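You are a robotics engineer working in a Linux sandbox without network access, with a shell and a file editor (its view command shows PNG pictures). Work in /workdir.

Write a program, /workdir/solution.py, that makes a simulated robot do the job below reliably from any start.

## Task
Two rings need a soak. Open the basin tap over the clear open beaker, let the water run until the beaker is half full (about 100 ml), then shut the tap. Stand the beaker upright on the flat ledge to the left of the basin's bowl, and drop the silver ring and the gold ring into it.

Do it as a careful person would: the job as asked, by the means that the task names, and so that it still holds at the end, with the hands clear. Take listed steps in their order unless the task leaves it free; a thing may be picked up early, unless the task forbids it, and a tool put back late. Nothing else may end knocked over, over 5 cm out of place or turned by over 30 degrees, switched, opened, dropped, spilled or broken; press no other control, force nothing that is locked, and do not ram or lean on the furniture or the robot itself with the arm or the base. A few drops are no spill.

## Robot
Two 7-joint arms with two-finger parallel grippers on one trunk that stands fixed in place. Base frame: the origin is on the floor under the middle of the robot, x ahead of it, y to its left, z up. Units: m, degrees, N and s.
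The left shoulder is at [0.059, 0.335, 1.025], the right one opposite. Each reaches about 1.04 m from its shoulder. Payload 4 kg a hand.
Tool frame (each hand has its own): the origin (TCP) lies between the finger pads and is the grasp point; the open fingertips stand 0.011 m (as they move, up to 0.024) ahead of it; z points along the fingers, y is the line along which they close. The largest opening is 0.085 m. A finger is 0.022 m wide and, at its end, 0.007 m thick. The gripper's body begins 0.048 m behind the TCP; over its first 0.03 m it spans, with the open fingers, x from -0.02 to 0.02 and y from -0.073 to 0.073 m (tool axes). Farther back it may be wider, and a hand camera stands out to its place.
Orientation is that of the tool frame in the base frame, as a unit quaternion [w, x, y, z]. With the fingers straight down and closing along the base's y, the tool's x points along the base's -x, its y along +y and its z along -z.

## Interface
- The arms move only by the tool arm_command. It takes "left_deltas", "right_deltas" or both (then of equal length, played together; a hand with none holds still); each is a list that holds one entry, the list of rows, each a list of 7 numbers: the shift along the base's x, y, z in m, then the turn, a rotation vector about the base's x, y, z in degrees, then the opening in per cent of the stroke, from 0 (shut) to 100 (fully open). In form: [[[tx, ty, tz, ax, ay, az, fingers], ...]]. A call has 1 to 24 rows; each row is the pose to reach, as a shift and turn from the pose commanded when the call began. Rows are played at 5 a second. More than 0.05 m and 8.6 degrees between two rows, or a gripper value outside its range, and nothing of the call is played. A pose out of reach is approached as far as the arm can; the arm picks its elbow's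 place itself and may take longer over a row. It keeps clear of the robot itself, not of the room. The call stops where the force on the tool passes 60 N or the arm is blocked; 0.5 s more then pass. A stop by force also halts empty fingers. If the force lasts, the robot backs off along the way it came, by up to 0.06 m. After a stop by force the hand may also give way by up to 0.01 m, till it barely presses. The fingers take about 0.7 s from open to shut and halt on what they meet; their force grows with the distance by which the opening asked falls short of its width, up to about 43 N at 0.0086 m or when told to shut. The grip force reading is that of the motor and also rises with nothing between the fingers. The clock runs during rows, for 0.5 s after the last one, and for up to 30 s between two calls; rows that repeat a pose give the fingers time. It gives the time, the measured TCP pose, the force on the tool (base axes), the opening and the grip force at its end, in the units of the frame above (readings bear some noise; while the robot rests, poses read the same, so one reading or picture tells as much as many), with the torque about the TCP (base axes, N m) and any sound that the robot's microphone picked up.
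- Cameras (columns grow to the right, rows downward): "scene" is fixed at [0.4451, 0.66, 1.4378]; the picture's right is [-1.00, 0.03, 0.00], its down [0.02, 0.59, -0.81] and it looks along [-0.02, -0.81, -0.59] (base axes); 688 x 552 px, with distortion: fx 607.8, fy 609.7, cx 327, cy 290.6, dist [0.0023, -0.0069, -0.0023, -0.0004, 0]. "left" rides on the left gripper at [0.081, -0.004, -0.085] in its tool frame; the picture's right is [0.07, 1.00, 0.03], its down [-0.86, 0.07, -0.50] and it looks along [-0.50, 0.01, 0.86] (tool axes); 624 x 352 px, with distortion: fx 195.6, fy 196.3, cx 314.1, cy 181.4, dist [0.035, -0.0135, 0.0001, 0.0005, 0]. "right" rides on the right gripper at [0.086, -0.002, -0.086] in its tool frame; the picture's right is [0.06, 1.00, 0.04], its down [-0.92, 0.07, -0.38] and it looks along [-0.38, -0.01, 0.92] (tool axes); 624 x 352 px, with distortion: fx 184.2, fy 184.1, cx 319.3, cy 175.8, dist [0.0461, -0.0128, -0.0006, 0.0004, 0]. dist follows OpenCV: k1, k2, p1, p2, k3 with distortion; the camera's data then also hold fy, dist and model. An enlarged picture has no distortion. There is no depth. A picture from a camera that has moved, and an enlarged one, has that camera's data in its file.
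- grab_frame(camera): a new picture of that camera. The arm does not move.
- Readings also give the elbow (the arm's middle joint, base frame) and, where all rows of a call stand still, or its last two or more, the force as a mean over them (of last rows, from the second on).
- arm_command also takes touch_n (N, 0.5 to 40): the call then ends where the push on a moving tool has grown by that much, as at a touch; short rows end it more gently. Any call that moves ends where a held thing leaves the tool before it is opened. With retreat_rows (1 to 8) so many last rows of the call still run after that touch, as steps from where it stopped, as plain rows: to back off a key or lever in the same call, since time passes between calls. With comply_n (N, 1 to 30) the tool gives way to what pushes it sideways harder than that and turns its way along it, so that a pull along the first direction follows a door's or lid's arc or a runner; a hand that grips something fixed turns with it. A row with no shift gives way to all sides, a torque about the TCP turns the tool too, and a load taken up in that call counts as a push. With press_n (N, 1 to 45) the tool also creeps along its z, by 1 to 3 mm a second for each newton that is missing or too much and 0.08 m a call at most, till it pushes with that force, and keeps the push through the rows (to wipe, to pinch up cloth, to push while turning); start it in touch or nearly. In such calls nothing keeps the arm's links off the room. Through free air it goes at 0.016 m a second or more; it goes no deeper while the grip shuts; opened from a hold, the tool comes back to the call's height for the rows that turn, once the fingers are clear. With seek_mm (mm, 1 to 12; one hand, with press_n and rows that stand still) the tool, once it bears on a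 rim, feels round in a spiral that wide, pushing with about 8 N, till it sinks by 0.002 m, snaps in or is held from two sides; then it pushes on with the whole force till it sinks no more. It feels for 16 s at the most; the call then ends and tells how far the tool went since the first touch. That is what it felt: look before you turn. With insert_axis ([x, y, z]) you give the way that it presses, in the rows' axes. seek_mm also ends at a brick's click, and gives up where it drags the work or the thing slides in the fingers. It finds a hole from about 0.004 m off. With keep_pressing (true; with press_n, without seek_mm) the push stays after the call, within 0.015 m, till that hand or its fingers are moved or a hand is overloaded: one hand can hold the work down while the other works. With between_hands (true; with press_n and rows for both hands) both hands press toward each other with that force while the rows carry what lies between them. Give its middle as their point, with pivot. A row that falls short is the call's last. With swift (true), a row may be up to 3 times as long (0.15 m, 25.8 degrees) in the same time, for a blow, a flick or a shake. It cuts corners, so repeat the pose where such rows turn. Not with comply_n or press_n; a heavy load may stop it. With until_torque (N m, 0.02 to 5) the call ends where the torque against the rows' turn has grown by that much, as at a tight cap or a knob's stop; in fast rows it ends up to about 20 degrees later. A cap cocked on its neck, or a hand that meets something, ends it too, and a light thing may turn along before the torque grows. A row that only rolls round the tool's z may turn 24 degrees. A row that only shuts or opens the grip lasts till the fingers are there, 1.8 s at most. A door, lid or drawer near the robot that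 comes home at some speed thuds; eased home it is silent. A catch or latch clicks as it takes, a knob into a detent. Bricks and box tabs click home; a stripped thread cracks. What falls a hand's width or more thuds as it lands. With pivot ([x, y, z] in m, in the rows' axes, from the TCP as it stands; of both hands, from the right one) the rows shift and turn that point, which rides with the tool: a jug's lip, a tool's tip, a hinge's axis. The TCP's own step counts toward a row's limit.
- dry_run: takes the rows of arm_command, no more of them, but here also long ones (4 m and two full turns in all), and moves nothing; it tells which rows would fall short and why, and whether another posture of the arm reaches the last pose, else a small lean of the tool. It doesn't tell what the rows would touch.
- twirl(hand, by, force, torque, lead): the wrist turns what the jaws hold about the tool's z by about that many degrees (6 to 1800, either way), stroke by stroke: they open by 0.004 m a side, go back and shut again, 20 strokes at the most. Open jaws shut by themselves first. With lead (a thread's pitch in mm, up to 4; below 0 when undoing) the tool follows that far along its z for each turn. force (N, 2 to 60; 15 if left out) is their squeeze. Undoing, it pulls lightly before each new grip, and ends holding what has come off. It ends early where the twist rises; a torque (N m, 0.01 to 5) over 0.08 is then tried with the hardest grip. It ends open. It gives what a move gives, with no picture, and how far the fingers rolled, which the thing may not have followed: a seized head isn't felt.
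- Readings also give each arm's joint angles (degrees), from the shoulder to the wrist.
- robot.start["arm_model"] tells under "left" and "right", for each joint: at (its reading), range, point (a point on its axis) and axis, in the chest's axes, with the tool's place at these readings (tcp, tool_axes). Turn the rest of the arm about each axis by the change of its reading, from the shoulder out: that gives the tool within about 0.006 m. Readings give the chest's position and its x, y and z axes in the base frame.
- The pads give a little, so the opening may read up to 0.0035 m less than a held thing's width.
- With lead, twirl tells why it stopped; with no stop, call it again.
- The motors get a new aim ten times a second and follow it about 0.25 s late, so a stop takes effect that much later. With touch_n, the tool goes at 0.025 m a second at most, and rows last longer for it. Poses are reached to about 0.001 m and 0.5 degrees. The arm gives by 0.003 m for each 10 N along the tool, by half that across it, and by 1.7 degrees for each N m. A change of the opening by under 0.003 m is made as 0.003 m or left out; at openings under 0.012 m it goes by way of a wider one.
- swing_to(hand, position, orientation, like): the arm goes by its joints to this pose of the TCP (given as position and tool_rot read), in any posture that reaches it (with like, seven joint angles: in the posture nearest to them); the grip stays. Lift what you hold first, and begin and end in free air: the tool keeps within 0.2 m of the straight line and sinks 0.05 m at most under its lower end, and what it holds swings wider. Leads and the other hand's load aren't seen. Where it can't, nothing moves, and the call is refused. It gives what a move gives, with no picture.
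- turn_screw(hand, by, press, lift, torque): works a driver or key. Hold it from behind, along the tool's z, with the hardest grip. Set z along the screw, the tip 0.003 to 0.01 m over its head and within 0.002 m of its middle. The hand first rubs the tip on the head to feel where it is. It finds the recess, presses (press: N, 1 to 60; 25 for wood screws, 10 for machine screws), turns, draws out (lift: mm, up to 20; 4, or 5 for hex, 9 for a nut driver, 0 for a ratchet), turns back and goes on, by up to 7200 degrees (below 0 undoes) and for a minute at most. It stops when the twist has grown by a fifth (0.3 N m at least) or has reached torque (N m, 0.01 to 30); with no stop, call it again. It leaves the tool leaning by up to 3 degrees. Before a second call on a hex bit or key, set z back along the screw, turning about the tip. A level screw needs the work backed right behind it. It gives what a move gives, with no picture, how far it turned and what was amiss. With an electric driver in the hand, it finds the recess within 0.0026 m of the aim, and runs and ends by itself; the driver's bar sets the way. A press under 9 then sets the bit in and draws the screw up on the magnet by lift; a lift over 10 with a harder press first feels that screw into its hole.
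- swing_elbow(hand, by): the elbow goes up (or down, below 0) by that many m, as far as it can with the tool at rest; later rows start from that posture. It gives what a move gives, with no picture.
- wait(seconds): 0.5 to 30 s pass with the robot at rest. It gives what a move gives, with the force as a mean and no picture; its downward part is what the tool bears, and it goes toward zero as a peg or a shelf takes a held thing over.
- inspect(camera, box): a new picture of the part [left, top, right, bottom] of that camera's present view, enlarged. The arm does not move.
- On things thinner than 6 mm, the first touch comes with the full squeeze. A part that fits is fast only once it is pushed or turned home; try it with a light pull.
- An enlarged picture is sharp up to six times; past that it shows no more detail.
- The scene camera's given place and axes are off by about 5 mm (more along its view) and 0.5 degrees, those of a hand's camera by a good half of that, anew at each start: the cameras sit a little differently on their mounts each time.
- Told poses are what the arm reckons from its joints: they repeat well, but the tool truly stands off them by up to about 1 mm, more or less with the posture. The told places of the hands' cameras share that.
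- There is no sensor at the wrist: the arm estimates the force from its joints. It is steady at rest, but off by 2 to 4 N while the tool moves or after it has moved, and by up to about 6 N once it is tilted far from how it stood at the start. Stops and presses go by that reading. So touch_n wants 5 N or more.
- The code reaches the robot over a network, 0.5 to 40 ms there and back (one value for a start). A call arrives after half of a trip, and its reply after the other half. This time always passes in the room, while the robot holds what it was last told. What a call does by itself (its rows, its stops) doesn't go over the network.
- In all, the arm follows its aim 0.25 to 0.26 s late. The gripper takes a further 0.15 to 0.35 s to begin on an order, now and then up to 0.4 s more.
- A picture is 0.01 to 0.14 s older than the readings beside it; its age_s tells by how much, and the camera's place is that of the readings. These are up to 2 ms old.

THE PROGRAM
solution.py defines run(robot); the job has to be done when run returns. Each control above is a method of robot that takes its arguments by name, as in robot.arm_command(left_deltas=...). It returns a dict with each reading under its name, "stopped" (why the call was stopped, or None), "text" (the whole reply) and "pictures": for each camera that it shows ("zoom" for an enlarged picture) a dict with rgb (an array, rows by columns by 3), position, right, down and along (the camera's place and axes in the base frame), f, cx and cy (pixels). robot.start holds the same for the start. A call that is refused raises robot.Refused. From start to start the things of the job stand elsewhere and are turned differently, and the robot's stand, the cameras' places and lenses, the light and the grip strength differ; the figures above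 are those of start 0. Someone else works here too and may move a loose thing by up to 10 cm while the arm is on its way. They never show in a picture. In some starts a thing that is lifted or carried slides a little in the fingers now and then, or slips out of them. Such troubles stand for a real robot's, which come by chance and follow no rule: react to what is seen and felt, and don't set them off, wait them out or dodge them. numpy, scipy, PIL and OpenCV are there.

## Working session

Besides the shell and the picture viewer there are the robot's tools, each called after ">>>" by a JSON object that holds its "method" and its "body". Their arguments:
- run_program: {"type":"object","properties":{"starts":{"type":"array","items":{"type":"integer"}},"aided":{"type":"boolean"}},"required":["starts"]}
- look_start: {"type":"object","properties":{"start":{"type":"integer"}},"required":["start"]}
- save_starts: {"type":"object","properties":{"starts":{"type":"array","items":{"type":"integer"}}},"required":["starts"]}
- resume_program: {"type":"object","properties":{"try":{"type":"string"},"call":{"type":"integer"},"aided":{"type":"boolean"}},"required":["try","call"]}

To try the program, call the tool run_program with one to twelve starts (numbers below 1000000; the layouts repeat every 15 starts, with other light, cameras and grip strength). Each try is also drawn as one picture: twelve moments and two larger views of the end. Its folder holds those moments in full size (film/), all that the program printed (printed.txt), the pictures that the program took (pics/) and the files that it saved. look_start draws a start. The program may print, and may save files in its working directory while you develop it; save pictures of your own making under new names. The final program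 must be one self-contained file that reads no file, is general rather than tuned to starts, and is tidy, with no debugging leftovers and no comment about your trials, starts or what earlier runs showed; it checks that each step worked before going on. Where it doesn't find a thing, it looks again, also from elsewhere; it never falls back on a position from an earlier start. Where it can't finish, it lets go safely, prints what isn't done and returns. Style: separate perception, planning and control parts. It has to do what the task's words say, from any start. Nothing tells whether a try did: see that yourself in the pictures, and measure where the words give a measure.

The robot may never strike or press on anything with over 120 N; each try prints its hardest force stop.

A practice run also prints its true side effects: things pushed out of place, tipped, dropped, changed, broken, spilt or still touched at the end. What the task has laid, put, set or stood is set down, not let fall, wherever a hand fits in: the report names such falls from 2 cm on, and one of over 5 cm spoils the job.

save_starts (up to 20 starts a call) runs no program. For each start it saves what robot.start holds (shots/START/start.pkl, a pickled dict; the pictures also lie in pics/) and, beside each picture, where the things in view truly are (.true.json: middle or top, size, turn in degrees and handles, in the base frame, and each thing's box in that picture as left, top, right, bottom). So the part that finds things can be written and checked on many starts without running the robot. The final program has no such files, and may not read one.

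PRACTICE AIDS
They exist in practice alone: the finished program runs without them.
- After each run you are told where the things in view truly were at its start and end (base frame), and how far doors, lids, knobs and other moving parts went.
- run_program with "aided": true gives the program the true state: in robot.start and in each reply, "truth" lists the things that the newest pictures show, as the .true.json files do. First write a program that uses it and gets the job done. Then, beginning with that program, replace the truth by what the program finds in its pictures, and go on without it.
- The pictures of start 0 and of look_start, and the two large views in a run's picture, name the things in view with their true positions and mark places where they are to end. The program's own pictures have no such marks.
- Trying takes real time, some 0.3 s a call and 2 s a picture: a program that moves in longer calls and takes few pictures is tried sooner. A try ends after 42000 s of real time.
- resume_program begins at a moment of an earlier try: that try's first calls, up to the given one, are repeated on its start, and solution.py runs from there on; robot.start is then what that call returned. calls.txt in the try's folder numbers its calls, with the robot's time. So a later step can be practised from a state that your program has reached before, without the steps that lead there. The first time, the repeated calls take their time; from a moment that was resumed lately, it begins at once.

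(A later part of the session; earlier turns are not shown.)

```bash
cd /workdir && ls && wc -l src/*.py && cat dev/build.sh && cat dev/harness.py
```

```text
__pycache__
dev
pics
runs
shots
solution.py
src
start0
   64 src/0_head.py
  101 src/a_geometry.py
  310 src/b_perception.py
  237 src/c_planning.py
  126 src/d_control.py
  384 src/e_job.py
 1222 total
cd /workdir; cat src/*.py > solution.py; [ "$1" = final ] || cat dev/harness.py >> solution.py; python -m py_compile solution.py && wc -l solution.py


# ---- practice harness
import pickle as _pk, traceback as _tb, sys as _sys, time as _time
np.set_printoptions(precision=4, suppress=True, linewidth=200)
_LOG, _PICS, _STATE = [], [], {}
def _log(*a): _LOG.append(' '.join(str(x) for x in a))
def _where():
    f = _sys._getframe(2); n = []
    while f:
        if isinstance(f.f_locals.get('self'), Job): n.append(f.f_code.co_name); _STATE['job'] = f.f_locals['self']
        f = f.f_back
    return '/'.join(n[::-1])
class _Spy:
    def __init__(s, r): s._r = r; s.start = r.start; s.Refused = r.Refused
    def __getattr__(s, name):
        fn = getattr(s._r, name)
        def call(**k):
            w = _where()
            try: r = fn(**k)
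            except s.Refused as e:
                _log('REFUSED', name, w, e); raise
            h = k.get('hand') or k.get('camera') or ('left' if 'left_deltas' in k else 'right')
            if h == 'scene': h = 'left'
            extra = [l for l in r['text'].split('\n') if l and not l.startswith(('left_', 'right_', 'chest', 'time', 'left joints', 'right joints'))]
            if name in ('inspect', 'grab_frame'):
                p = dict(list(r['pictures'].values())[0]); H = getattr(_STATE['job'], h)
                p['tool'] = (H.pose.p, H.pose.r); p['width'] = H.width; p['truth'] = r.get('truth'); p['time'] = r.get('time_s')
                j = _STATE['job']; p['corr'] = p['tool'][1] @ getattr(j, h).camera_correction
                if j.scene: p['things'] = dict(j.scene.things); p['basin'] = j.scene.parameters
                if j.grip: p['grip'] = (j.grip.foot, j.grip.axis)
                _log(r.get('time_s'), w, 'PIC', len(_PICS), h); _PICS.append((h[0] + ' ' + w, p))
            else:
                _log(r['time_s'], w, name[:4], h, r[h + '_position'], 'F', r.get(h + '_mean force') or r[h + '_ft_force'], 'w', r[h + '_gripper_width'], r[h + '_grasp_force'],
                     np.round(r[h + '_joint angles']).astype(int), ('LF', r['left_mean force']) if name == 'wait' else '', r['stopped'] or '', extra or '')
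            return r
        return call
def _spy(name, fmt):
    fn = globals()[name]
    def wrapped(*a, **k):
        t = _time.process_time(); r = fn(*a, **k); _log('   >', name, fmt(a, r), 'cpu %.2f' % (_time.process_time() - t)); return r
    globals()[name] = wrapped
_r3 = lambda r: [np.round(x, 4) if not isinstance(x, Pose) else (np.round(x.p, 4), np.round(x.r[:, 0], 2)) for x in r] if isinstance(r, tuple) else r
_s3 = lambda a, r: ' '.join(map(str, _r3(r))) if isinstance(r, tuple) else r
_spy('best_place', lambda a, r: a[0].__name__ + ' ' + _s3(a, r))
for _n in ('find_basin', 'find_tap', 'camera_correction', 'find_held_beaker', 'water_seen', 'ring_metal', 'plan_beaker_place', 'water_changed'):
    if _n in globals(): _spy(_n, _s3)
_lwr = Job.let_water_run
def _let(self):
    self.right.wait(2); return _lwr(self)
Job.let_water_run = _let
_real_run = run
def run(robot):
    try: _real_run(_Spy(robot))
    except Exception: print(_tb.format_exc()[-700:])
    finally:
        _pk.dump(_PICS, open('pics.pkl', 'wb')); open('log.txt', 'w').write('\n'.join(_LOG) + '\n')
        print('water', round(_STATE['job'].water, 1), 'pics', len(_PICS))
```

```bash
cd /workdir && cat src/0_head.py src/a_geometry.py src/b_perception.py
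```

```text
"""Half-fill the beaker at the basin tap, stand it on the left ledge, drop two rings in.

The right hand holds the beaker from the side; the left hand works the tap's lever
and picks the rings from above. Things are found by fitting their outlines to pictures.

Parts: dimensions, geometry, perception, planning, control, the job.
"""
import copy

import cv2
import numpy as np
from scipy.optimize import minimize
from scipy.spatial.transform import Rotation

# -------------------------------------------------------------- dimensions
# Metres, degrees, newtons and millilitres. The basin frame has its origin at the
# foot of the tap, x toward the wall, y to the left and z up.

WALL_X = 0.067
BASIN_MIDDLE_Y = -0.008
BASIN_HALF_EDGE = [(-0.391, 0.0), (-0.388, 0.058), (-0.379, 0.108), (-0.365, 0.158),
                   (-0.347, 0.208), (-0.307, 0.308), (-0.274, 0.408), (-0.256, 0.510),
                   (-0.228, 0.531), (WALL_X, 0.531)]
BOWL_MIDDLE = (-0.198, BASIN_MIDDLE_Y)
BOWL_HALF_AXES = (0.150, 0.275)
LEDGE_MIDDLE = (-0.172, 0.401, 0.0)
LEDGE_HALF_SIZE = (0.065, 0.100)
BACK_SHELF_BOX = ((-0.085, -0.55, 0.0), (WALL_X, 0.21, 0.18))
CADDY_BOX = ((-0.060, 0.52, 0.24), (WALL_X, 0.80, 0.55))

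TAP_BODY_RADIUS = 0.021
TAP_FLANGE_RADIUS = 0.0245
SPOUT_ROOT, SPOUT_ROOT_RADIUS = (-0.030, 0.0, 0.0465), 0.0142
SPOUT_END, SPOUT_END_RADIUS = (-0.1145, 0.0, 0.0665), 0.0125
SPOUT_END_NORMAL = (-0.969, 0.0, 0.247)
OUTLET, OUTLET_RADIUS = (-0.1045, 0.0, 0.044), 0.010
LEVER_HINGE = (0.0125, 0.0, 0.098)
LEVER_REAR, LEVER_TIP = (0.0175, 0.0, 0.100), (-0.085, 0.0, 0.118)
LEVER_WIDTH, LEVER_THICKNESS = 0.023, 0.0065

BEAKER_HEIGHT = 0.080
BEAKER_FOOT_RADIUS, BEAKER_RIM_RADIUS = 0.0263, 0.0325
BEAKER_WALL, BEAKER_FLOOR = 0.0023, 0.0104
BEAKER_ML_PER_METRE = 2670.0
RING_RADIUS, RING_HEIGHT, RING_WALL = 0.0118, 0.008, 0.002
TUB_FOOT_RADIUS, TUB_RADIUS, TUB_LID_HEIGHT, TUB_HEIGHT = 0.0515, 0.068, 0.114, 0.128

STROKE, FINGER_WIDTH = 0.085, 0.022
WRIST_BEHIND = 0.31
WRIST_REACH = (0.285, 0.705)
SHOULDER_FROM_CHEST = {"left": (0.059, 0.335, 0.0), "right": (0.059, -0.335, 0.0)}

WANTED_ML, ML_TOLERANCE = 100.0, 10.0
NEWTON_PER_ML = 0.00981


class Unfinished(Exception):
    """A step could not be done."""


class Slipped(Unfinished):
    """What a hand held has left its fingers."""


# ---------------------------------------------------------------- geometry

X, Y, Z = np.eye(3)


def vec(*values):
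    return np.array(values, float)


def unit(v):
    return v / (np.linalg.norm(v, axis=-1, keepdims=True) + 1e-12)


def turn(axis, degrees):
    return Rotation.from_rotvec(np.asarray(axis) * np.radians(degrees)).as_matrix()


def flat_distance(a, b):
    return np.linalg.norm((np.asarray(a) - b)[..., :2], axis=-1)


def grid(*axes):
    """All combinations of the given coordinates, one to a row."""
    return np.stack(np.meshgrid(*axes, indexing="ij"), -1).reshape(-1, len(axes)).astype(float)


def span(half, step):
    return np.arange(-half, half + step / 2, step)


class Pose:
    """A position and a rotation matrix; also a frame that other points are given in."""

    def __init__(self, position, rotation):
        self.p = np.asarray(position, float)
        self.r = rotation

    def to_world(self, points):
        return np.asarray(points, float) @ self.r.T + self.p

    def to_local(self, points):
        return (np.asarray(points, float) - self.p) @ self.r

    def shifted(self, offset):
        return Pose(self.p + offset, self.r)

    def backed(self, distance):
        """The same pose, drawn back along its own z."""
        return self.shifted(-distance * self.r[:, 2])

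    def turned_about(self, point, axis, degrees):
        rotation = turn(axis, degrees)
        return Pose(point + rotation @ (self.p - point), rotation @ self.r)

    def way_to(self, goal):
        """The shift and the rotation vector, in degrees, that lead to `goal`."""
        return goal.p - self.p, Rotation.from_matrix(goal.r @ self.r.T).as_rotvec(degrees=True)

    def poses_to(self, goal, count):
        shift, twist = self.way_to(goal)
        return [Pose(self.p + share * shift, turn(twist, share) @ self.r)
                for share in np.linspace(0, 1, count)]


# An outline is an array (..., n, 2, 3): n points on a thing's edges, each paired
# with a second point a little farther along the same edge.

def join(*outlines):
    return np.concatenate(outlines, axis=-3)


def line(a, b, count):
    share = ((np.arange(count) + 0.5) / count)[:, None, None] + vec(0, 0.01)[:, None]
    a, b = np.asarray(a, float)[..., None, None, :], np.asarray(b, float)[..., None, None, :]
    return a + share * (b - a)


def arc(centre, radius, axis, toward, count, half_angle=180.0):
    """Part of a circle round `axis`, whose middle lies in the direction `toward`."""
    side = unit(np.cross(axis, toward))
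    front = unit(np.cross(side, axis))
    angle = np.radians(half_angle * ((2 * np.arange(count) + 1) / count - 1))
    angle = angle[:, None, None] + vec(-0.005, 0.005)[:, None]
    ring = np.cos(angle) * front[..., None, None, :] + np.sin(angle) * side[..., None, None, :]
    return np.asarray(centre, float)[..., None, None, :] + radius * ring


def tube_sides(a, b, radius_a, radius_b, eye, count):
    """The two lines along which a cone from a to b is seen to end, from `eye`."""
    length = np.linalg.norm(b - a, axis=-1, keepdims=True)
    axis = (b - a) / length
    along = np.sum((eye - a) * axis, -1, keepdims=True)
    out = eye - a - along * axis
    radius_at_eye = radius_a + (radius_b - radius_a) * along / length
    cos = np.clip(radius_at_eye / (np.linalg.norm(out, axis=-1, keepdims=True) + 1e-9), -1, 1)
    front = unit(out) * cos
    side = np.cross(axis, unit(out)) * np.sqrt(1 - cos ** 2)
    return join(*[line(a + radius_a * way, b + radius_b * way, count)
                  for way in (front + side, front - side)])


# -------------------------------------------------------------- perception

# The least scores at which a thing counts as seen.
FINGERS_SEEN, BASIN_SEEN, TAP_SEEN, TUB_SEEN = 0.35, 0.65, 0.30, 0.40
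BEAKER_SEEN, HELD_BEAKER_SEEN, HALF_HIDDEN_BEAKER_SEEN = 0.54, 0.28, 0.42
RING_SEEN, WATER_SEEN, SPLASH_SEEN = 0.85, 0.035, 0.005


class View:
    """A picture together with the camera that took it."""

    def __init__(self, picture, correction=0.0):
        self.rgb = np.asarray(picture["rgb"])
        self.eye = np.asarray(picture["position"], float) + correction
        self.axes = np.array([picture["right"], picture["down"], picture["along"]], float)
        self.focal = vec(picture["f"], picture.get("fy", picture["f"]))
        self.centre = vec(picture["cx"], picture["cy"])
        self.distortion = picture.get("dist")
        self.size = vec(self.rgb.shape[1], self.rgb.shape[0])
        self.shade = cv2.GaussianBlur(np.log(self.rgb.astype(np.float32) + 20), (0, 0), 0.9)
        self._edges = {}

    def project(self, points):
        local = (np.asarray(points, float) - self.eye) @ self.axes.T
        flat = local[..., :2] / np.maximum(local[..., 2:], 1e-4)
        if self.distortion is not None:
            k1, k2, p1, p2, k3 = self.distortion
            x, y = flat[..., 0], flat[..., 1]
            r2 = x * x + y * y
            gain = 1 + r2 * (k1 + r2 * (k2 + r2 * k3))
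            bent = np.stack([x * gain + 2 * p1 * x * y + p2 * (r2 + 2 * x * x),
                             y * gain + p1 * (r2 + 2 * y * y) + 2 * p2 * x * y], -1)
            flat = np.where(r2[..., None] < 3.0, bent, 10 * flat)
        return np.clip(flat * self.focal + self.centre, -3e4, 3e4)

    @staticmethod
    def sample(image, pixels):
        table = pixels.reshape(-1, pixels.shape[-2], 2).astype(np.float32)
        values = [cv2.remap(image, table[i:i + 30000], None, cv2.INTER_LINEAR)
                  for i in range(0, len(table), 30000)]
        return np.concatenate(values).reshape(pixels.shape[:-1] + image.shape[2:])

    def shade_at(self, points):
        """Logarithms of red, green and blue; NaN outside the picture."""
        pixels = self.project(points)
        seen = np.all((pixels >= 0) & (pixels <= self.size - 1), -1)
        return np.where(seen[..., None], self.sample(self.shade, pixels), np.nan)

    def edges(self, blur):
        """Edge directions as doubled-angle vectors; faint edges count like strong ones."""
        if not self._edges:
            gx, gy = cv2.Sobel(self.shade, -1, 1, 0), cv2.Sobel(self.shade, -1, 0, 1)
            xx, yy, xy = [cv2.GaussianBlur((a * b).sum(2), (0, 0), 0.9)
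                          for a, b in ((gx, gx), (gy, gy), (gx, gy))]
            grain = 4 * np.percentile(xx + yy, 30) + 5e-4
            scale = cv2.dilate(xx + yy, np.ones((5, 5))) + grain
            self._edges[0] = (np.dstack([xx - yy, 2 * xy]) / scale[..., None]).astype(np.float32)
        if blur not in self._edges:
            gain = float(np.hypot(1, blur / 1.3))
            self._edges[blur] = gain * cv2.GaussianBlur(self._edges[0], (0, 0), blur)
        return self._edges[blur]

    def match(self, outline, blur=0):
        """How well an outline lies on edges that run its way, from -1 to about 1."""
        pixels = self.project(outline)
        tx, ty = np.moveaxis(unit(pixels[..., 1, :] - pixels[..., 0, :]), -1, 0)
        field = self.sample(self.edges(blur), pixels[..., 0, :])
        return (field[..., 0] * (ty * ty - tx * tx) - field[..., 1] * 2 * tx * ty).mean(-1)

    def step(self, light, dark):
        """By how much each point of one outline is lighter than its mate in another."""
        return np.nan_to_num(self.shade_at(light[..., 0, :]) - self.shade_at(dark[..., 0, :]))


def climb(score, start, steps):
    """The parameters near `start` with the highest score, and that score."""
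    steps = np.asarray(steps, float)
    simplex = np.vstack([np.zeros(len(steps)), np.eye(len(steps))])
    best = minimize(lambda v: -score(start + v * steps), simplex[0], method="Nelder-Mead",
                    options={"initial_simplex": simplex, "xatol": 0.03, "fatol": 1e-4})
    return start + best.x * steps, -best.fun


def best_place(score, views, places, blur=2.5):
    """The best of these places, refined in the level plane, and its mean score."""
    coarse = sum(score(view, places, blur) for view in views)
    rough = places[coarse.argmax()]
    shift, value = climb(lambda d: np.mean([score(v, rough + vec(*d, 0), 0.8) for v in views]),
                         np.zeros(2), [0.0015] * 2)
    return rough + vec(*shift, 0), value


def places_near(point, half, step=0.002):
    return point + grid(span(half, step), span(half, step), [0])


def basin_corners():
    half = np.array(BASIN_HALF_EDGE)
    corners = np.vstack([half, (half * vec(1, -1))[::-1]]) + vec(0, BASIN_MIDDLE_Y)
    return np.column_stack([corners, np.zeros(len(corners))])


def ledge_places(step):
    """Points all over the basin's top left of the tap, in the basin frame."""
    places = grid(np.arange(-0.39, WALL_X, step), np.arange(0.12, 0.53, step), [0])
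    polygon = basin_corners()[:, :2].astype(np.float32)
    inside = [cv2.pointPolygonTest(polygon, (x, y), True) > 0.004 for x, y, _ in places]
    beside_bowl = np.linalg.norm((places[:, :2] - BOWL_MIDDLE) / BOWL_HALF_AXES, axis=1) > 0.97
    return places[np.array(inside) & beside_bowl]


def camera_correction(sights, opening):
    """How far a hand camera truly sits from its told place, and a score.

    `sights` are pairs of a view of the open fingers and the tool's pose at that time.
    """
    lines = []
    for side in (1, -1):
        inner, middle, outer = side * (opening / 2 + vec(-0.0002, 0.0021, 0.0073))
        lines += [line((0.0105, middle, -0.024), (0.0105, middle, 0.008), 10),
                  line((0.0105, outer, -0.024), (0.0105, outer, 0.008), 10),
                  line((-0.0101, inner, -0.024), (-0.0101, inner, 0.007), 8),
                  line((0.0065, inner, 0.0112), (-0.006, inner, 0.0112), 6),
                  line((0.0105, middle, 0.0097), (0.0105, outer - side * 0.001, 0.0097), 6)]
    pads = join(*lines)

    def score(shift, blur):
        return np.mean([view.match(tool.to_world(pads - shift), blur) for view, tool in sights], 0)

    shifts = grid(span(0.012, 0.001), span(0.010, 0.001), span(0.012, 0.002))
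    guesses = shifts[np.argsort(-score(shifts[:, None, None], 2))[:12]]
    fits = [climb(lambda shift: score(shift, 0.8), guess, [0.0007] * 3) for guess in guesses]
    return max(fits, key=lambda fit: fit[1])


def basin_pose(parameters):
    return Pose(parameters[:3], turn(Z, parameters[3]))


def find_basin(views):
    """Rough x, y, z and yaw of the basin from the edge of its white top, and a score."""
    corners = basin_corners()
    edge = join(*[line(a, b, 1 + int(min(np.linalg.norm(b - a), 0.6) / 0.045))
                  for a, b in zip(corners, corners[1:])])
    inward = np.cross(unit(edge[:, 1] - edge[:, 0]), Z)[:, None]

    def whiter_inside(origins, yaw, margin):
        inner, outer = [origins[..., None, None, :] + (edge + way * inward) @ turn(Z, yaw).T
                        for way in (margin, -margin)]
        return np.mean([np.clip(view.step(inner, outer).mean(-1) / 0.25, -1, 1).mean(-1)
                        for view in views], 0)

    def score(parameters):
        lines = np.mean([view.match(basin_pose(parameters).to_world(edge), 2) for view in views])
        return lines + whiter_inside(parameters[:3], parameters[3], 0.012)

    origins = grid(np.arange(0.58, 0.93, 0.015), np.arange(-0.48, 0.04, 0.015), [0.80, 0.83, 0.86])
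    guesses = []
    for yaw in span(15, 2.5):
        scores = whiter_inside(origins, yaw, 0.018)
        guesses.append((vec(*origins[scores.argmax()], yaw), scores.max()))
    guesses.sort(key=lambda guess: -guess[1])
    fits = [climb(score, guess, [0.006, 0.006, 0.006, 1.0]) for guess, _ in guesses[:3]]
    return max(fits, key=lambda fit: fit[1])


def tap_outline(eye):
    outlet = vec(*OUTLET)
    return join(tube_sides(0.008 * Z, 0.09 * Z, TAP_BODY_RADIUS, TAP_BODY_RADIUS, eye, 10),
                arc(0.001 * Z, TAP_FLANGE_RADIUS, Z, eye, 10, 90),
                tube_sides(vec(*SPOUT_ROOT), vec(*SPOUT_END),
                           SPOUT_ROOT_RADIUS, SPOUT_END_RADIUS, eye, 14),
                arc(SPOUT_END, SPOUT_END_RADIUS, vec(*SPOUT_END_NORMAL), Z, 16),
                arc(outlet, OUTLET_RADIUS, Z, eye - outlet, 6, 80),
                line((WALL_X, -0.12, 0), (WALL_X, 0.12, 0), 16))


def lever_outline(eye, swivel):
    rotation = turn(Z, swivel)
    near = np.copysign(LEVER_WIDTH / 2, (eye @ rotation)[1]) * Y
    rear, tip, under = vec(*LEVER_REAR), vec(*LEVER_TIP), -LEVER_THICKNESS * Z
    return join(line(rear + near, tip + near, 14), line(rear - near, tip - near, 14),
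                line(tip + near, tip - near, 6), line(rear + near, rear - near, 6),
                line(tip + near + under, tip - near + under, 6),
                line(rear + near + under, tip + near + under, 14)[4:]) @ rotation.T


def find_tap(views, rough):
    """Exact x, y, z and yaw of the basin and the lever's swivel, and a score."""
    def score(parameters, blur, shifts=0.0, with_lever=True):
        basin, total = basin_pose(parameters), 0.0
        for view in views:
            eye = basin.to_local(view.eye)
            outline = tap_outline(eye)
            if with_lever:
                outline = join(outline, lever_outline(eye, parameters[4]))
            total = total + view.match(basin.to_world(outline) + shifts, blur)
        return total / len(views)

    shifts = grid(*[span(0.024, 0.003)] * 3)
    scores = score(rough, 3, shifts[:, None, None], with_lever=False)
    fits = []
    for shift in shifts[np.argsort(-scores)[:3]]:
        guess = max((vec(*(rough[:3] + shift), rough[3], swivel) for swivel in span(46, 2)),
                    key=lambda parameters: score(parameters, 3))
        guess, _ = climb(lambda p: score(p, 3), guess, [0.002, 0.002, 0.002, 1.0, 1.5])
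        fits.append(climb(lambda p: score(p, 1), guess, [0.001, 0.001, 0.001, 0.5, 0.7]))
    return max(fits, key=lambda fit: fit[1])


def tumbler_outline(foot, axis, height, foot_radius, top_radius, eye):
    """The outer edge of a standing cone as `eye` sees it."""
    top = foot + height * axis
    return join(arc(top, top_radius, axis, top - eye, 14, 90),
                arc(foot, foot_radius, axis, eye - foot, 12, 80),
                tube_sides(foot, top, foot_radius, top_radius, eye, 11))


def tub_score(view, foot, blur):
    def outline(grown):
        return tumbler_outline(foot, Z, TUB_LID_HEIGHT, TUB_FOOT_RADIUS + grown,
                               TUB_RADIUS - 0.002 + grown, view.eye)

    darker = np.clip(view.step(outline(0.008), outline(-0.008)).mean(-1) / 0.7, -1, 1)
    return darker.mean(-1) + 0.5 * view.match(outline(0), blur)


def beaker_score(view, foot, blur, axis=Z):
    """The clear beaker shows by thin edges and by dimming, a little, what lies behind it."""
    def outline(grown):
        return tumbler_outline(foot, axis, BEAKER_HEIGHT, BEAKER_FOOT_RADIUS + grown,
                               BEAKER_RIM_RADIUS + grown, view.eye)

    top = foot + BEAKER_HEIGHT * axis
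    near_rim = arc(top, BEAKER_RIM_RADIUS - BEAKER_WALL / 2, axis, view.eye - top, 14, 90)
    step = view.step(outline(0.003), outline(-0.005))[..., 0]
    dimmed = np.where(np.abs(step) < 0.45, np.clip(step / 0.08, -1, 1), 0)
    return view.match(join(outline(-0.0005), near_rim), blur) + 0.5 * dimmed.mean(-1)


def find_held_beaker(view, tool, foot, axis):
    """Foot and axis of the beaker, which may have slid or swung in the fingers, and a score."""
    def score(parameters, blur, shifts=0.0):
        up = turn(tool.r[:, 1], parameters[3]) @ axis
        top = parameters[:3] + shifts
        base = top - BEAKER_HEIGHT * up
        outline = join(arc(top, BEAKER_RIM_RADIUS, up, view.eye - top, 40),
                       arc(top, BEAKER_RIM_RADIUS - BEAKER_WALL, up, view.eye - top, 24, 90),
                       arc(base, BEAKER_FOOT_RADIUS, up, view.eye - base, 16, 60),
                       tube_sides(base, top, BEAKER_FOOT_RADIUS, BEAKER_RIM_RADIUS - 0.001,
                                  view.eye, 12))
        return view.match(outline, blur)

    rim = foot + BEAKER_HEIGHT * axis
    shifts = grid(span(0.016, 0.001), span(0.002, 0.001), span(0.016, 0.001)) @ tool.r.T
    rim = rim + shifts[score(vec(*rim, 0), 2.5, shifts).argmax()]
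    best = max((vec(*rim, swing) for swing in span(20, 1)), key=lambda p: score(p, 2.5))
    for blur in (2.5, 1):
        best, value = climb(lambda p: score(p, blur), best, [0.001, 0.001, 0.001, 1.0])
    axis = turn(tool.r[:, 1], best[3]) @ axis
    return best[:3] - BEAKER_HEIGHT * axis, axis, value


def water_seen(view, foot, axis):
    """Millilitres in the beaker, by the bluish edge of the surface; None if there is none."""
    heights = np.arange(BEAKER_FLOOR, BEAKER_HEIGHT, 0.00025)
    radii = np.interp(heights, [0, BEAKER_HEIGHT], [BEAKER_FOOT_RADIUS, BEAKER_RIM_RADIUS])
    inner, outer = [arc(foot + heights[:, None] * axis, radii[:, None, None, None] - inset,
                        Z, foot - view.eye, 60, 115)
                    for inset in (BEAKER_WALL + 0.0008, BEAKER_WALL - 0.0008)]
    step = view.step(inner, outer)
    bluer = np.clip(step[..., 1:].mean(-1) - step[..., 0], -0.15, 0.15).mean(-1)
    if bluer.max() < WATER_SEEN:
        return None
    return (heights[bluer.argmax()] - BEAKER_FLOOR) * BEAKER_ML_PER_METRE


def water_changed(before, after, foot):
    """The share of the water that looks different in the second of two views from one place."""
    points = foot + grid(span(0.018, 0.003), span(0.018, 0.003), np.arange(0.004, 0.045, 0.002))
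    change = (after.shade_at(points) - before.shade_at(points)).mean(-1)
    return np.mean(np.abs(change - np.nanmedian(change)) > 0.08)


def ring_outline(foot, grown, eye):
    return join(arc(foot + RING_HEIGHT * Z, RING_RADIUS + grown, Z, foot - eye, 10, 90),
                arc(foot, RING_RADIUS + grown, Z, eye - foot, 10, 90))


def ring_score(view, foot, blur):
    """A ring is a dark band round a light hole; the white top may end just beside it."""
    around, edge, band = [ring_outline(foot, grown, view.eye) for grown in (0.004, -0.0003, -0.003)]
    darkest_white = np.percentile(view.shade[::8, ::8], 85) - 0.8
    white = view.shade_at(around[..., 0, :]).mean(-1) > darkest_white
    darker = white * np.clip(view.step(around, band).mean(-1) / 0.12, -1, 1)
    hole = arc(foot + RING_HEIGHT / 2 * Z, 0.003, Z, X, 4)
    hollow = (view.shade_at(hole[..., 0, :]).mean(-1) > darkest_white - 0.15).mean(-1)
    bore = arc(foot + RING_HEIGHT * Z, RING_RADIUS - RING_WALL, Z, X, 12)
    roundness = view.match(join(edge, bore), max(blur, 1.5))
    share = white.mean(-1)
    fit = (0.5 + 0.5 * hollow) * 0.7 * darker.mean(-1) + share * roundness
    return fit / np.maximum(share, 0.75)


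def ring_metal(view, foot):
    around, band = [ring_outline(foot, grown, view.eye) for grown in (0.004, -0.002)]
    red, _, blue = np.median(view.step(around, band), axis=0)
    return "gold" if blue - red > 0.2 else "silver"
```

```bash
cd /workdir && cat src/c_planning.py src/d_control.py
```

```text
# ---------------------------------------------------------------- planning

METALS = ("silver", "gold")
BODIES = {"tub": (TUB_RADIUS, TUB_HEIGHT), "beaker": (BEAKER_RIM_RADIUS, BEAKER_HEIGHT),
          "silver": (RING_RADIUS, RING_HEIGHT), "gold": (RING_RADIUS, RING_HEIGHT)}

# Stations of the hands in the basin frame: position, heading and tilt.
LEFT_ENTRY = ((-0.22, 0.38, 0.24), 0, 25)
LEFT_REST = ((-0.26, 0.42, 0.32), 0, 25)
LEFT_LEDGE_LOOKOUTS = [((-0.23, 0.38, 0.19), 0, 20), ((-0.20, 0.46, 0.19), -50, 10),
                       ((-0.24, 0.26, 0.19), 40, 10)]
RIGHT_ENTRY = ((-0.24, 0.02, 0.26), 50, 60)
RIGHT_TAP_LOOKOUTS = [((-0.15, -0.11, 0.09), 50, 70), ((-0.16, 0.0, 0.14), 25, 62),
                      ((-0.18, -0.05, 0.10), 35, 70), ((-0.18, 0.06, 0.15), 15, 60)]
RIGHT_LEDGE_LOOKOUTS = [((-0.24, 0.12, 0.12), 60, 65), ((-0.28, 0.22, 0.14), 50, 60),
                        ((-0.22, 0.14, 0.16), 80, 60)]
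WATCHING_HAND_BOX = ((-0.45, -0.20, 0.09), (-0.19, 0.16, 0.28))
KEEP_OUT = {"left": (BACK_SHELF_BOX, CADDY_BOX, WATCHING_HAND_BOX),
            "right": (BACK_SHELF_BOX, CADDY_BOX)}
LEFT_POSTURE = (10, 20, 0, 80, 0, 55, -10)
RIGHT_POSTURE = (-10, 20, -8, 125, 55, -45, -20)

# The beaker's way from the ledge to the spout: its foot and the hand's heading.
CARRY_HEIGHT = 0.018
CARRY_LANE_X = -0.20
WAY_TO_SPOUT = [((CARRY_LANE_X, 0.10, CARRY_HEIGHT), 60), ((-0.19, 0.0, -0.05), 58),
                ((-0.112, 0.0, -0.05), 48)]

BEAKER_GRIP_HEIGHT, BEAKER_GRIP_TILT = 0.052, 70.0
LEVER_GRIP = (-0.070, 0.0, 0.109)
RING_OPENING, RING_RELEASE_OPENING, LEVER_OPENING = 0.042, 0.029, 0.048
ROOMY = 0.02


def hand_rotation(heading, tilt):
    """Fingers that lean from straight down toward `heading`, with the camera on that side."""
    return turn(Z, heading) @ turn(Y, -tilt) @ np.diag([1.0, -1.0, -1.0])


def fingertips_ahead(opening):
    return np.interp(opening, [0.023, 0.040, 0.060, STROKE], [0.0243, 0.0227, 0.019, 0.011])


def hand_spheres(opening):
    """Spheres (x, y, z, radius in the tool frame) that cover fingers, camera and wrist."""
    half, tip = opening / 2, fingertips_ahead(opening)
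    spheres = [(0, 0, -0.090, 0.040), (-0.010, 0, -0.135, 0.056), (0.020, 0, -0.185, 0.070),
               (0, 0, -0.250, 0.050), (0, 0, -WRIST_BEHIND, 0.060), (0.088, 0, -0.100, 0.036)]
    for side in (1, -1):
        spheres += [(0.006, side * (half + 0.004), tip - 0.005, 0.006),
                    (-0.006, side * (half + 0.004), tip - 0.005, 0.006),
                    (0, side * (half + 0.005), tip - 0.022, 0.012),
                    (0, side * (half + 0.011), tip - 0.050, 0.018),
                    (0, side * (half / 4 + 0.041), -0.064, 0.022)]
    return np.array(spheres)


class Scene:
    """What is known of the room: the basin, and the feet of the things on it."""

    def __init__(self, basin, chest):
        self.things = {}
        self.shoulders = {side: vec(*chest) + offset for side, offset in SHOULDER_FROM_CHEST.items()}
        self.set_basin(vec(*basin, 0))

    def set_basin(self, parameters):
        self.parameters = parameters
        self.basin, self.yaw, self.swivel = basin_pose(parameters), parameters[3], parameters[4]

    def with_beaker_on(self, foot):
        other = copy.copy(self)
        other.things = {**self.things, "beaker": foot}
        return other

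    def ledge(self, step):
        return self.basin.to_world(ledge_places(step))

    def on_ledge(self, foot):
        offset = np.abs(self.basin.to_local(foot) - LEDGE_MIDDLE)[:2]
        return bool(np.all(offset < vec(*LEDGE_HALF_SIZE) - 0.01))

    def overreach(self, side, pose):
        """By how much the wrist would be too near to the shoulder or too far from it."""
        distance = np.linalg.norm(pose.backed(WRIST_BEHIND).p - self.shoulders[side])
        return max(WRIST_REACH[0] - distance, distance - WRIST_REACH[1], 0.0)

    def station(self, side, position, heading, tilt):
        """A pose given in the basin frame, turned a little if the arm needs that."""
        poses = [Pose(self.basin.to_world(position), hand_rotation(self.yaw + heading + extra, tilt))
                 for extra in range(0, 30, 5)]
        return min(poses, key=lambda pose: self.overreach(side, pose))

    def clearance(self, side, poses, opening, ignore):
        """The least distance between a hand at these poses and what stands on the basin."""
        spheres = hand_spheres(opening)
        centres = np.array([pose.to_world(spheres[:, :3]) for pose in poses])
        local = self.basin.to_local(centres)
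        gaps = [WALL_X - local[..., 0]]
        gaps += [np.linalg.norm(local - np.clip(local, *box), axis=-1) for box in KEEP_OUT[side]]
        for name, foot in self.things.items():
            if name != ignore:
                radius, height = BODIES[name]
                gaps.append(np.hypot(np.maximum(flat_distance(centres, foot) - radius, 0),
                                     np.maximum(local[..., 2] - height, 0)))
        return (np.array(gaps) - spheres[:, 3]).min()

    def merit(self, side, poses, opening, ignore):
        return (min(self.clearance(side, poses, opening, ignore), ROOMY)
                - max(self.overreach(side, pose) for pose in poses))


class BeakerGrip:
    """How the beaker sits in the hand: its foot and its axis in the tool frame."""

    def __init__(self, tool, foot, axis=Z):
        self.foot, self.axis = tool.to_local(foot), axis @ tool.r

    @classmethod
    def planned(cls):
        tool = Pose((-0.002, 0, BEAKER_GRIP_HEIGHT), hand_rotation(0, BEAKER_GRIP_TILT))
        return cls(tool, np.zeros(3))

    def beaker_at(self, tool):
        return tool.to_world(self.foot), tool.r @ self.axis

    def tool_for(self, foot, heading):
        """The pose in which the hand has the beaker upright on `foot`."""
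        tilt = np.degrees(np.arctan2(self.axis[0], -self.axis[2]))
        rotation = hand_rotation(heading, np.clip(tilt, 45, 78))
        return Pose(foot - rotation @ self.foot, rotation)


def way_to_spout(scene, grip, foot, heading):
    """Poses that lift the beaker off `foot` and take it, low over the top, under the spout."""
    ahead = turn(Z, heading) @ X
    past_lane = scene.basin.to_local(foot)[0] - CARRY_LANE_X
    back = np.clip(past_lane / max(ahead @ scene.basin.r[:, 0], 0.7), 0.03, 0.18)
    lifted = grip.tool_for(foot + CARRY_HEIGHT * Z, heading)
    way = [lifted, lifted.shifted(-back * ahead)]
    for place, wanted in WAY_TO_SPOUT:
        poses = [grip.tool_for(scene.basin.to_world(place), scene.yaw + wanted + extra)
                 for extra in (0, 5, 10, 15)]
        way.append(min(poses, key=lambda pose: scene.overreach("right", pose)))
    return way


def way_to_beaker(grasp):
    """Poses that bring the open hand from above the rim to either side of the beaker."""
    return [grasp.backed(0.075).shifted(0.045 * Z), grasp.backed(0.045), grasp]


def plan_beaker_heading(scene, foot):
    """The best heading for the right hand at a beaker standing on `foot`, and its merit."""
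    grip = BeakerGrip.planned()

    def merit(heading):
        high, near, grasp = way_to_beaker(grip.tool_for(foot, heading))
        lifted, lane, over_bowl = way_to_spout(scene, grip, foot, heading)[:3]
        coming = scene.merit("right", [high] + near.poses_to(grasp, 3), STROKE, "beaker")
        going = scene.merit("right", lifted.poses_to(lane, 4) + lane.poses_to(over_bowl, 5),
                            2 * BEAKER_RIM_RADIUS, "beaker")
        return min(coming, going) - 5e-5 * abs(heading - scene.yaw - 55)

    options = [(heading, merit(heading)) for heading in scene.yaw + np.arange(-5, 100, 10)]
    return max(options, key=lambda option: option[1])


def plan_ring_grasp(scene, metal):
    """The pose with the open fingertips on the top at either side of the ring, and its merit."""
    def option(heading, lean):
        # A leaning finger reaches the top with one corner only, so it takes the ring near that.
        aside = np.interp(abs(lean), [0, 15, 30, 45], [0, 0.004, 0.0085, 0.011])
        rise = (FINGER_WIDTH / 2 - aside) * abs(np.sin(np.radians(lean)))
        rotation = hand_rotation(scene.yaw + heading, lean)
        pinch = vec(-np.sign(lean) * aside, 0, fingertips_ahead(RING_OPENING))
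        grasp = Pose(scene.things[metal] + rise * Z - rotation @ pinch, rotation)
        column = [grasp.shifted(height * Z) for height in (0, 0.04, 0.09, 0.14)]
        cost = 4e-5 * abs(heading) + 3e-4 * abs(lean)
        return grasp, scene.merit("left", column, RING_OPENING, metal) - cost

    options = [option(heading, lean) for heading in span(135, 15) for lean in range(-30, 60, 15)]
    return max(options, key=lambda best: best[1])


def beaker_in_the_way(scene, metal):
    """Whether the ring can be got at only once the beaker stands elsewhere."""
    merit = plan_ring_grasp(scene, metal)[1]
    if merit > 0:
        return False
    elsewhere = scene.with_beaker_on(plan_beaker_place(scene)[0])
    return plan_ring_grasp(elsewhere, metal)[1] > merit + 0.005


def plan_beaker_place(scene):
    """A foot well within the ledge that leaves both hands room, and the heading for it."""
    def option(offset):
        foot = scene.basin.to_world(offset + LEDGE_MIDDLE)
        gaps = [flat_distance(foot, other) - BODIES[name][0] - BEAKER_RIM_RADIUS
                for name, other in scene.things.items() if name != "beaker"]
        overhang = max(0, *(np.abs(offset[:2]) + BEAKER_RIM_RADIUS - LEDGE_HALF_SIZE))
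        heading, merit = plan_beaker_heading(scene, foot)
        later = scene.with_beaker_on(foot)
        merit += sum(plan_ring_grasp(later, metal)[1] for metal in METALS if metal in scene.things)
        merit += 2 * min(gaps + [ROOMY]) - overhang - 0.04 * np.linalg.norm(offset)
        return merit, foot, heading

    offsets = grid(span(0.045, 0.015), span(0.08, 0.02), [0])
    return max(map(option, offsets), key=lambda best: best[0])[1:]


def plan_lever_grasp(scene):
    """The pose for pinching the lever by its sides, its hinge, and the axis that lifts it."""
    lever = Pose(scene.basin.p, turn(Z, scene.yaw + scene.swivel))
    poses = [Pose(lever.to_world(LEVER_GRIP), hand_rotation(scene.yaw + scene.swivel, tilt))
             for tilt in (40, 45, 50)]
    grasp = min(poses, key=lambda pose: scene.overreach("left", pose)).backed(0.008)
    return grasp, lever.to_world(LEVER_HINGE), lever.r[:, 1]


def plan_ring_release(scene, hand, ring_in_hand):
    """Fingers straight down with the ring over the beaker's mouth, and level with its rim.

    The opened fingers are too wide to go any deeper.
    """
    rim = scene.things["beaker"] + BEAKER_HEIGHT * Z
    pinch = vec(ring_in_hand[0] / 2, 0, fingertips_ahead(2 * RING_RADIUS))
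    present = np.degrees(np.arctan2(hand.r[1, 0], hand.r[0, 0]))

    def option(heading):
        rotation = hand_rotation(heading, 0)
        poses = [Pose(rim + height * Z - rotation @ pinch, rotation) for height in (0.018, -0.002)]
        merit = scene.merit("left", poses, RING_RELEASE_OPENING, "beaker")
        return poses, merit - 1e-4 * abs(heading - present)

    return max(map(option, [present, *span(90, 30)]), key=lambda best: best[1])[0]


# ----------------------------------------------------------------- control

BRISK, STEADY, SLOW, CREEPING = 0.20, 0.08, 0.025, 0.006
ROW_SECONDS, MOST_ROWS = 0.2, 24


class Hand:
    """One arm with its gripper and its camera."""

    def __init__(self, robot, side):
        self.robot, self.side = robot, side
        self.opening, self.holding = STROKE, False
        self._read(robot.start)
        self._first_pose, self._first_view = self.pose, View(robot.start["pictures"][side])
        self._finger_sights, self.camera_correction = [], np.zeros(3)

    def _read(self, reply):
        w, x, y, z = reply[f"{self.side}_tool_rot"]
        rotation = Rotation.from_quat([x, y, z, w]).as_matrix()
        self.pose = Pose(reply[f"{self.side}_position"], rotation)
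        self.width, self.time = reply[f"{self.side}_gripper_width"], reply["time_s"]
        if self.holding and not self._fingers_held_apart():
            self.holding = False
            raise Slipped(f"the {self.side} hand lost its hold")
        return reply

    def _fingers_held_apart(self):
        return self.width > self.opening + 0.0018

    def _play(self, rows, **options):
        """Play rows of shift and twist; False if the robot stopped on the way."""
        played = np.zeros(6)
        for first in range(0, len(rows), MOST_ROWS):
            part = rows[first:first + MOST_ROWS]
            deltas = [(row - played).tolist() + [100 * self.opening / STROKE] for row in part]
            reply = self.robot.arm_command(**{f"{self.side}_deltas": [deltas]}, **options)
            if self._read(reply)["stopped"]:
                return False
            played = part[-1]
        return True

    def _rows_to(self, goal, speed, eased):
        shift, twist = self.pose.way_to(goal)
        turn_rate = min(40.0, 300 * speed)
        seconds = max(np.linalg.norm(shift) / speed, np.linalg.norm(twist) / turn_rate)
        count = 1 + int(seconds / ROW_SECONDS * (np.pi / 2 if eased else 1))
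        shares = np.arange(1, count + 1) / count
        if eased:
            shares = (1 - np.cos(np.pi * shares)) / 2
        return shares[:, None] * np.concatenate([shift, twist])

    def _is_at(self, goal):
        shift, twist = self.pose.way_to(goal)
        return np.linalg.norm(shift) < 0.005 and np.linalg.norm(twist) < 3

    def move(self, goal, speed=BRISK):
        """Go straight to a pose through free air."""
        if not self._play(self._rows_to(goal, speed, eased=True)):
            self.wait(0.5)
            raise Unfinished(f"the {self.side} hand was stopped on its way")
        if not self._is_at(goal):
            self._play(self._rows_to(goal, SLOW, eased=False), touch_n=10)
        if not self._is_at(goal):
            raise Unfinished(f"the {self.side} hand cannot get to where it is needed")

    def feel(self, goal, speed=SLOW, force=7):
        """Go slowly toward a pose; True if the hand touched something on the way."""
        return not self._play(self._rows_to(goal, speed, eased=False), touch_n=force)

    def swing(self, goal, posture):
        """Go to a pose by the joints, so as to arrive in a known posture."""
        x, y, z, w = Rotation.from_matrix(goal.r).as_quat().tolist()
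        for rise in (0.0, 0.05, 0.10):
            try:
                self._read(self.robot.swing_to(hand=self.side, orientation=[w, x, y, z],
                                               position=(goal.p + rise * Z).tolist(),
                                               like=list(posture)))
                break
            except self.robot.Refused:
                self.move(self.pose.shifted(0.04 * Z))
        if not self._is_at(goal):
            self.move(goal)

    def turn_about(self, point, axis, degrees, speed=SLOW):
        """Turn about a hinge, on from the pose last commanded."""
        goal = self.pose.turned_about(point, axis, degrees)
        self._play(self._rows_to(goal, speed, eased=False))

    def open(self, opening):
        self.opening, self.holding = float(opening), False
        self._play(np.zeros((3, 6)))

    def grip(self, opening, widest):
        """Close to `opening`; True if something no wider than `widest` holds the fingers apart."""
        self.open(opening)
        self.holding = self._fingers_held_apart() and self.width < widest
        return self.holding

    def wait(self, seconds):
        """Rest; returns the mean force on the tool."""
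        return vec(*self._read(self.robot.wait(seconds=seconds))[f"{self.side}_mean force"])

    def look(self):
        reply = self.robot.grab_frame(camera=self.side)
        return View(reply["pictures"][self.side], self.pose.r @ self.camera_correction)

    def _enlarge(self, point, radius):
        camera = self._first_view
        point = self._first_pose.to_world(self.pose.to_local(point))
        half = radius * camera.focal[0] / max((point - camera.eye) @ camera.axes[2], 0.03)
        centre = np.clip(camera.project(point), 0, camera.size)
        box = np.clip([centre - half, centre + half], 0, camera.size).astype(int)
        return self.robot.inspect(camera=self.side, box=box.ravel().tolist())["pictures"]["zoom"]

    def look_at(self, point, radius):
        """An enlarged view of what lies within `radius` of a point."""
        return View(self._enlarge(point, radius), self.pose.r @ self.camera_correction)

    def calibrate_camera(self):
        """Take one more view of the open fingers and correct the camera's place by all of them."""
        self._finger_sights.append((View(self._enlarge(self.pose.p, 0.038)), self.pose))
        correction, score = camera_correction(self._finger_sights, self.width)
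        if score > FINGERS_SEEN:
            self.camera_correction = correction
```

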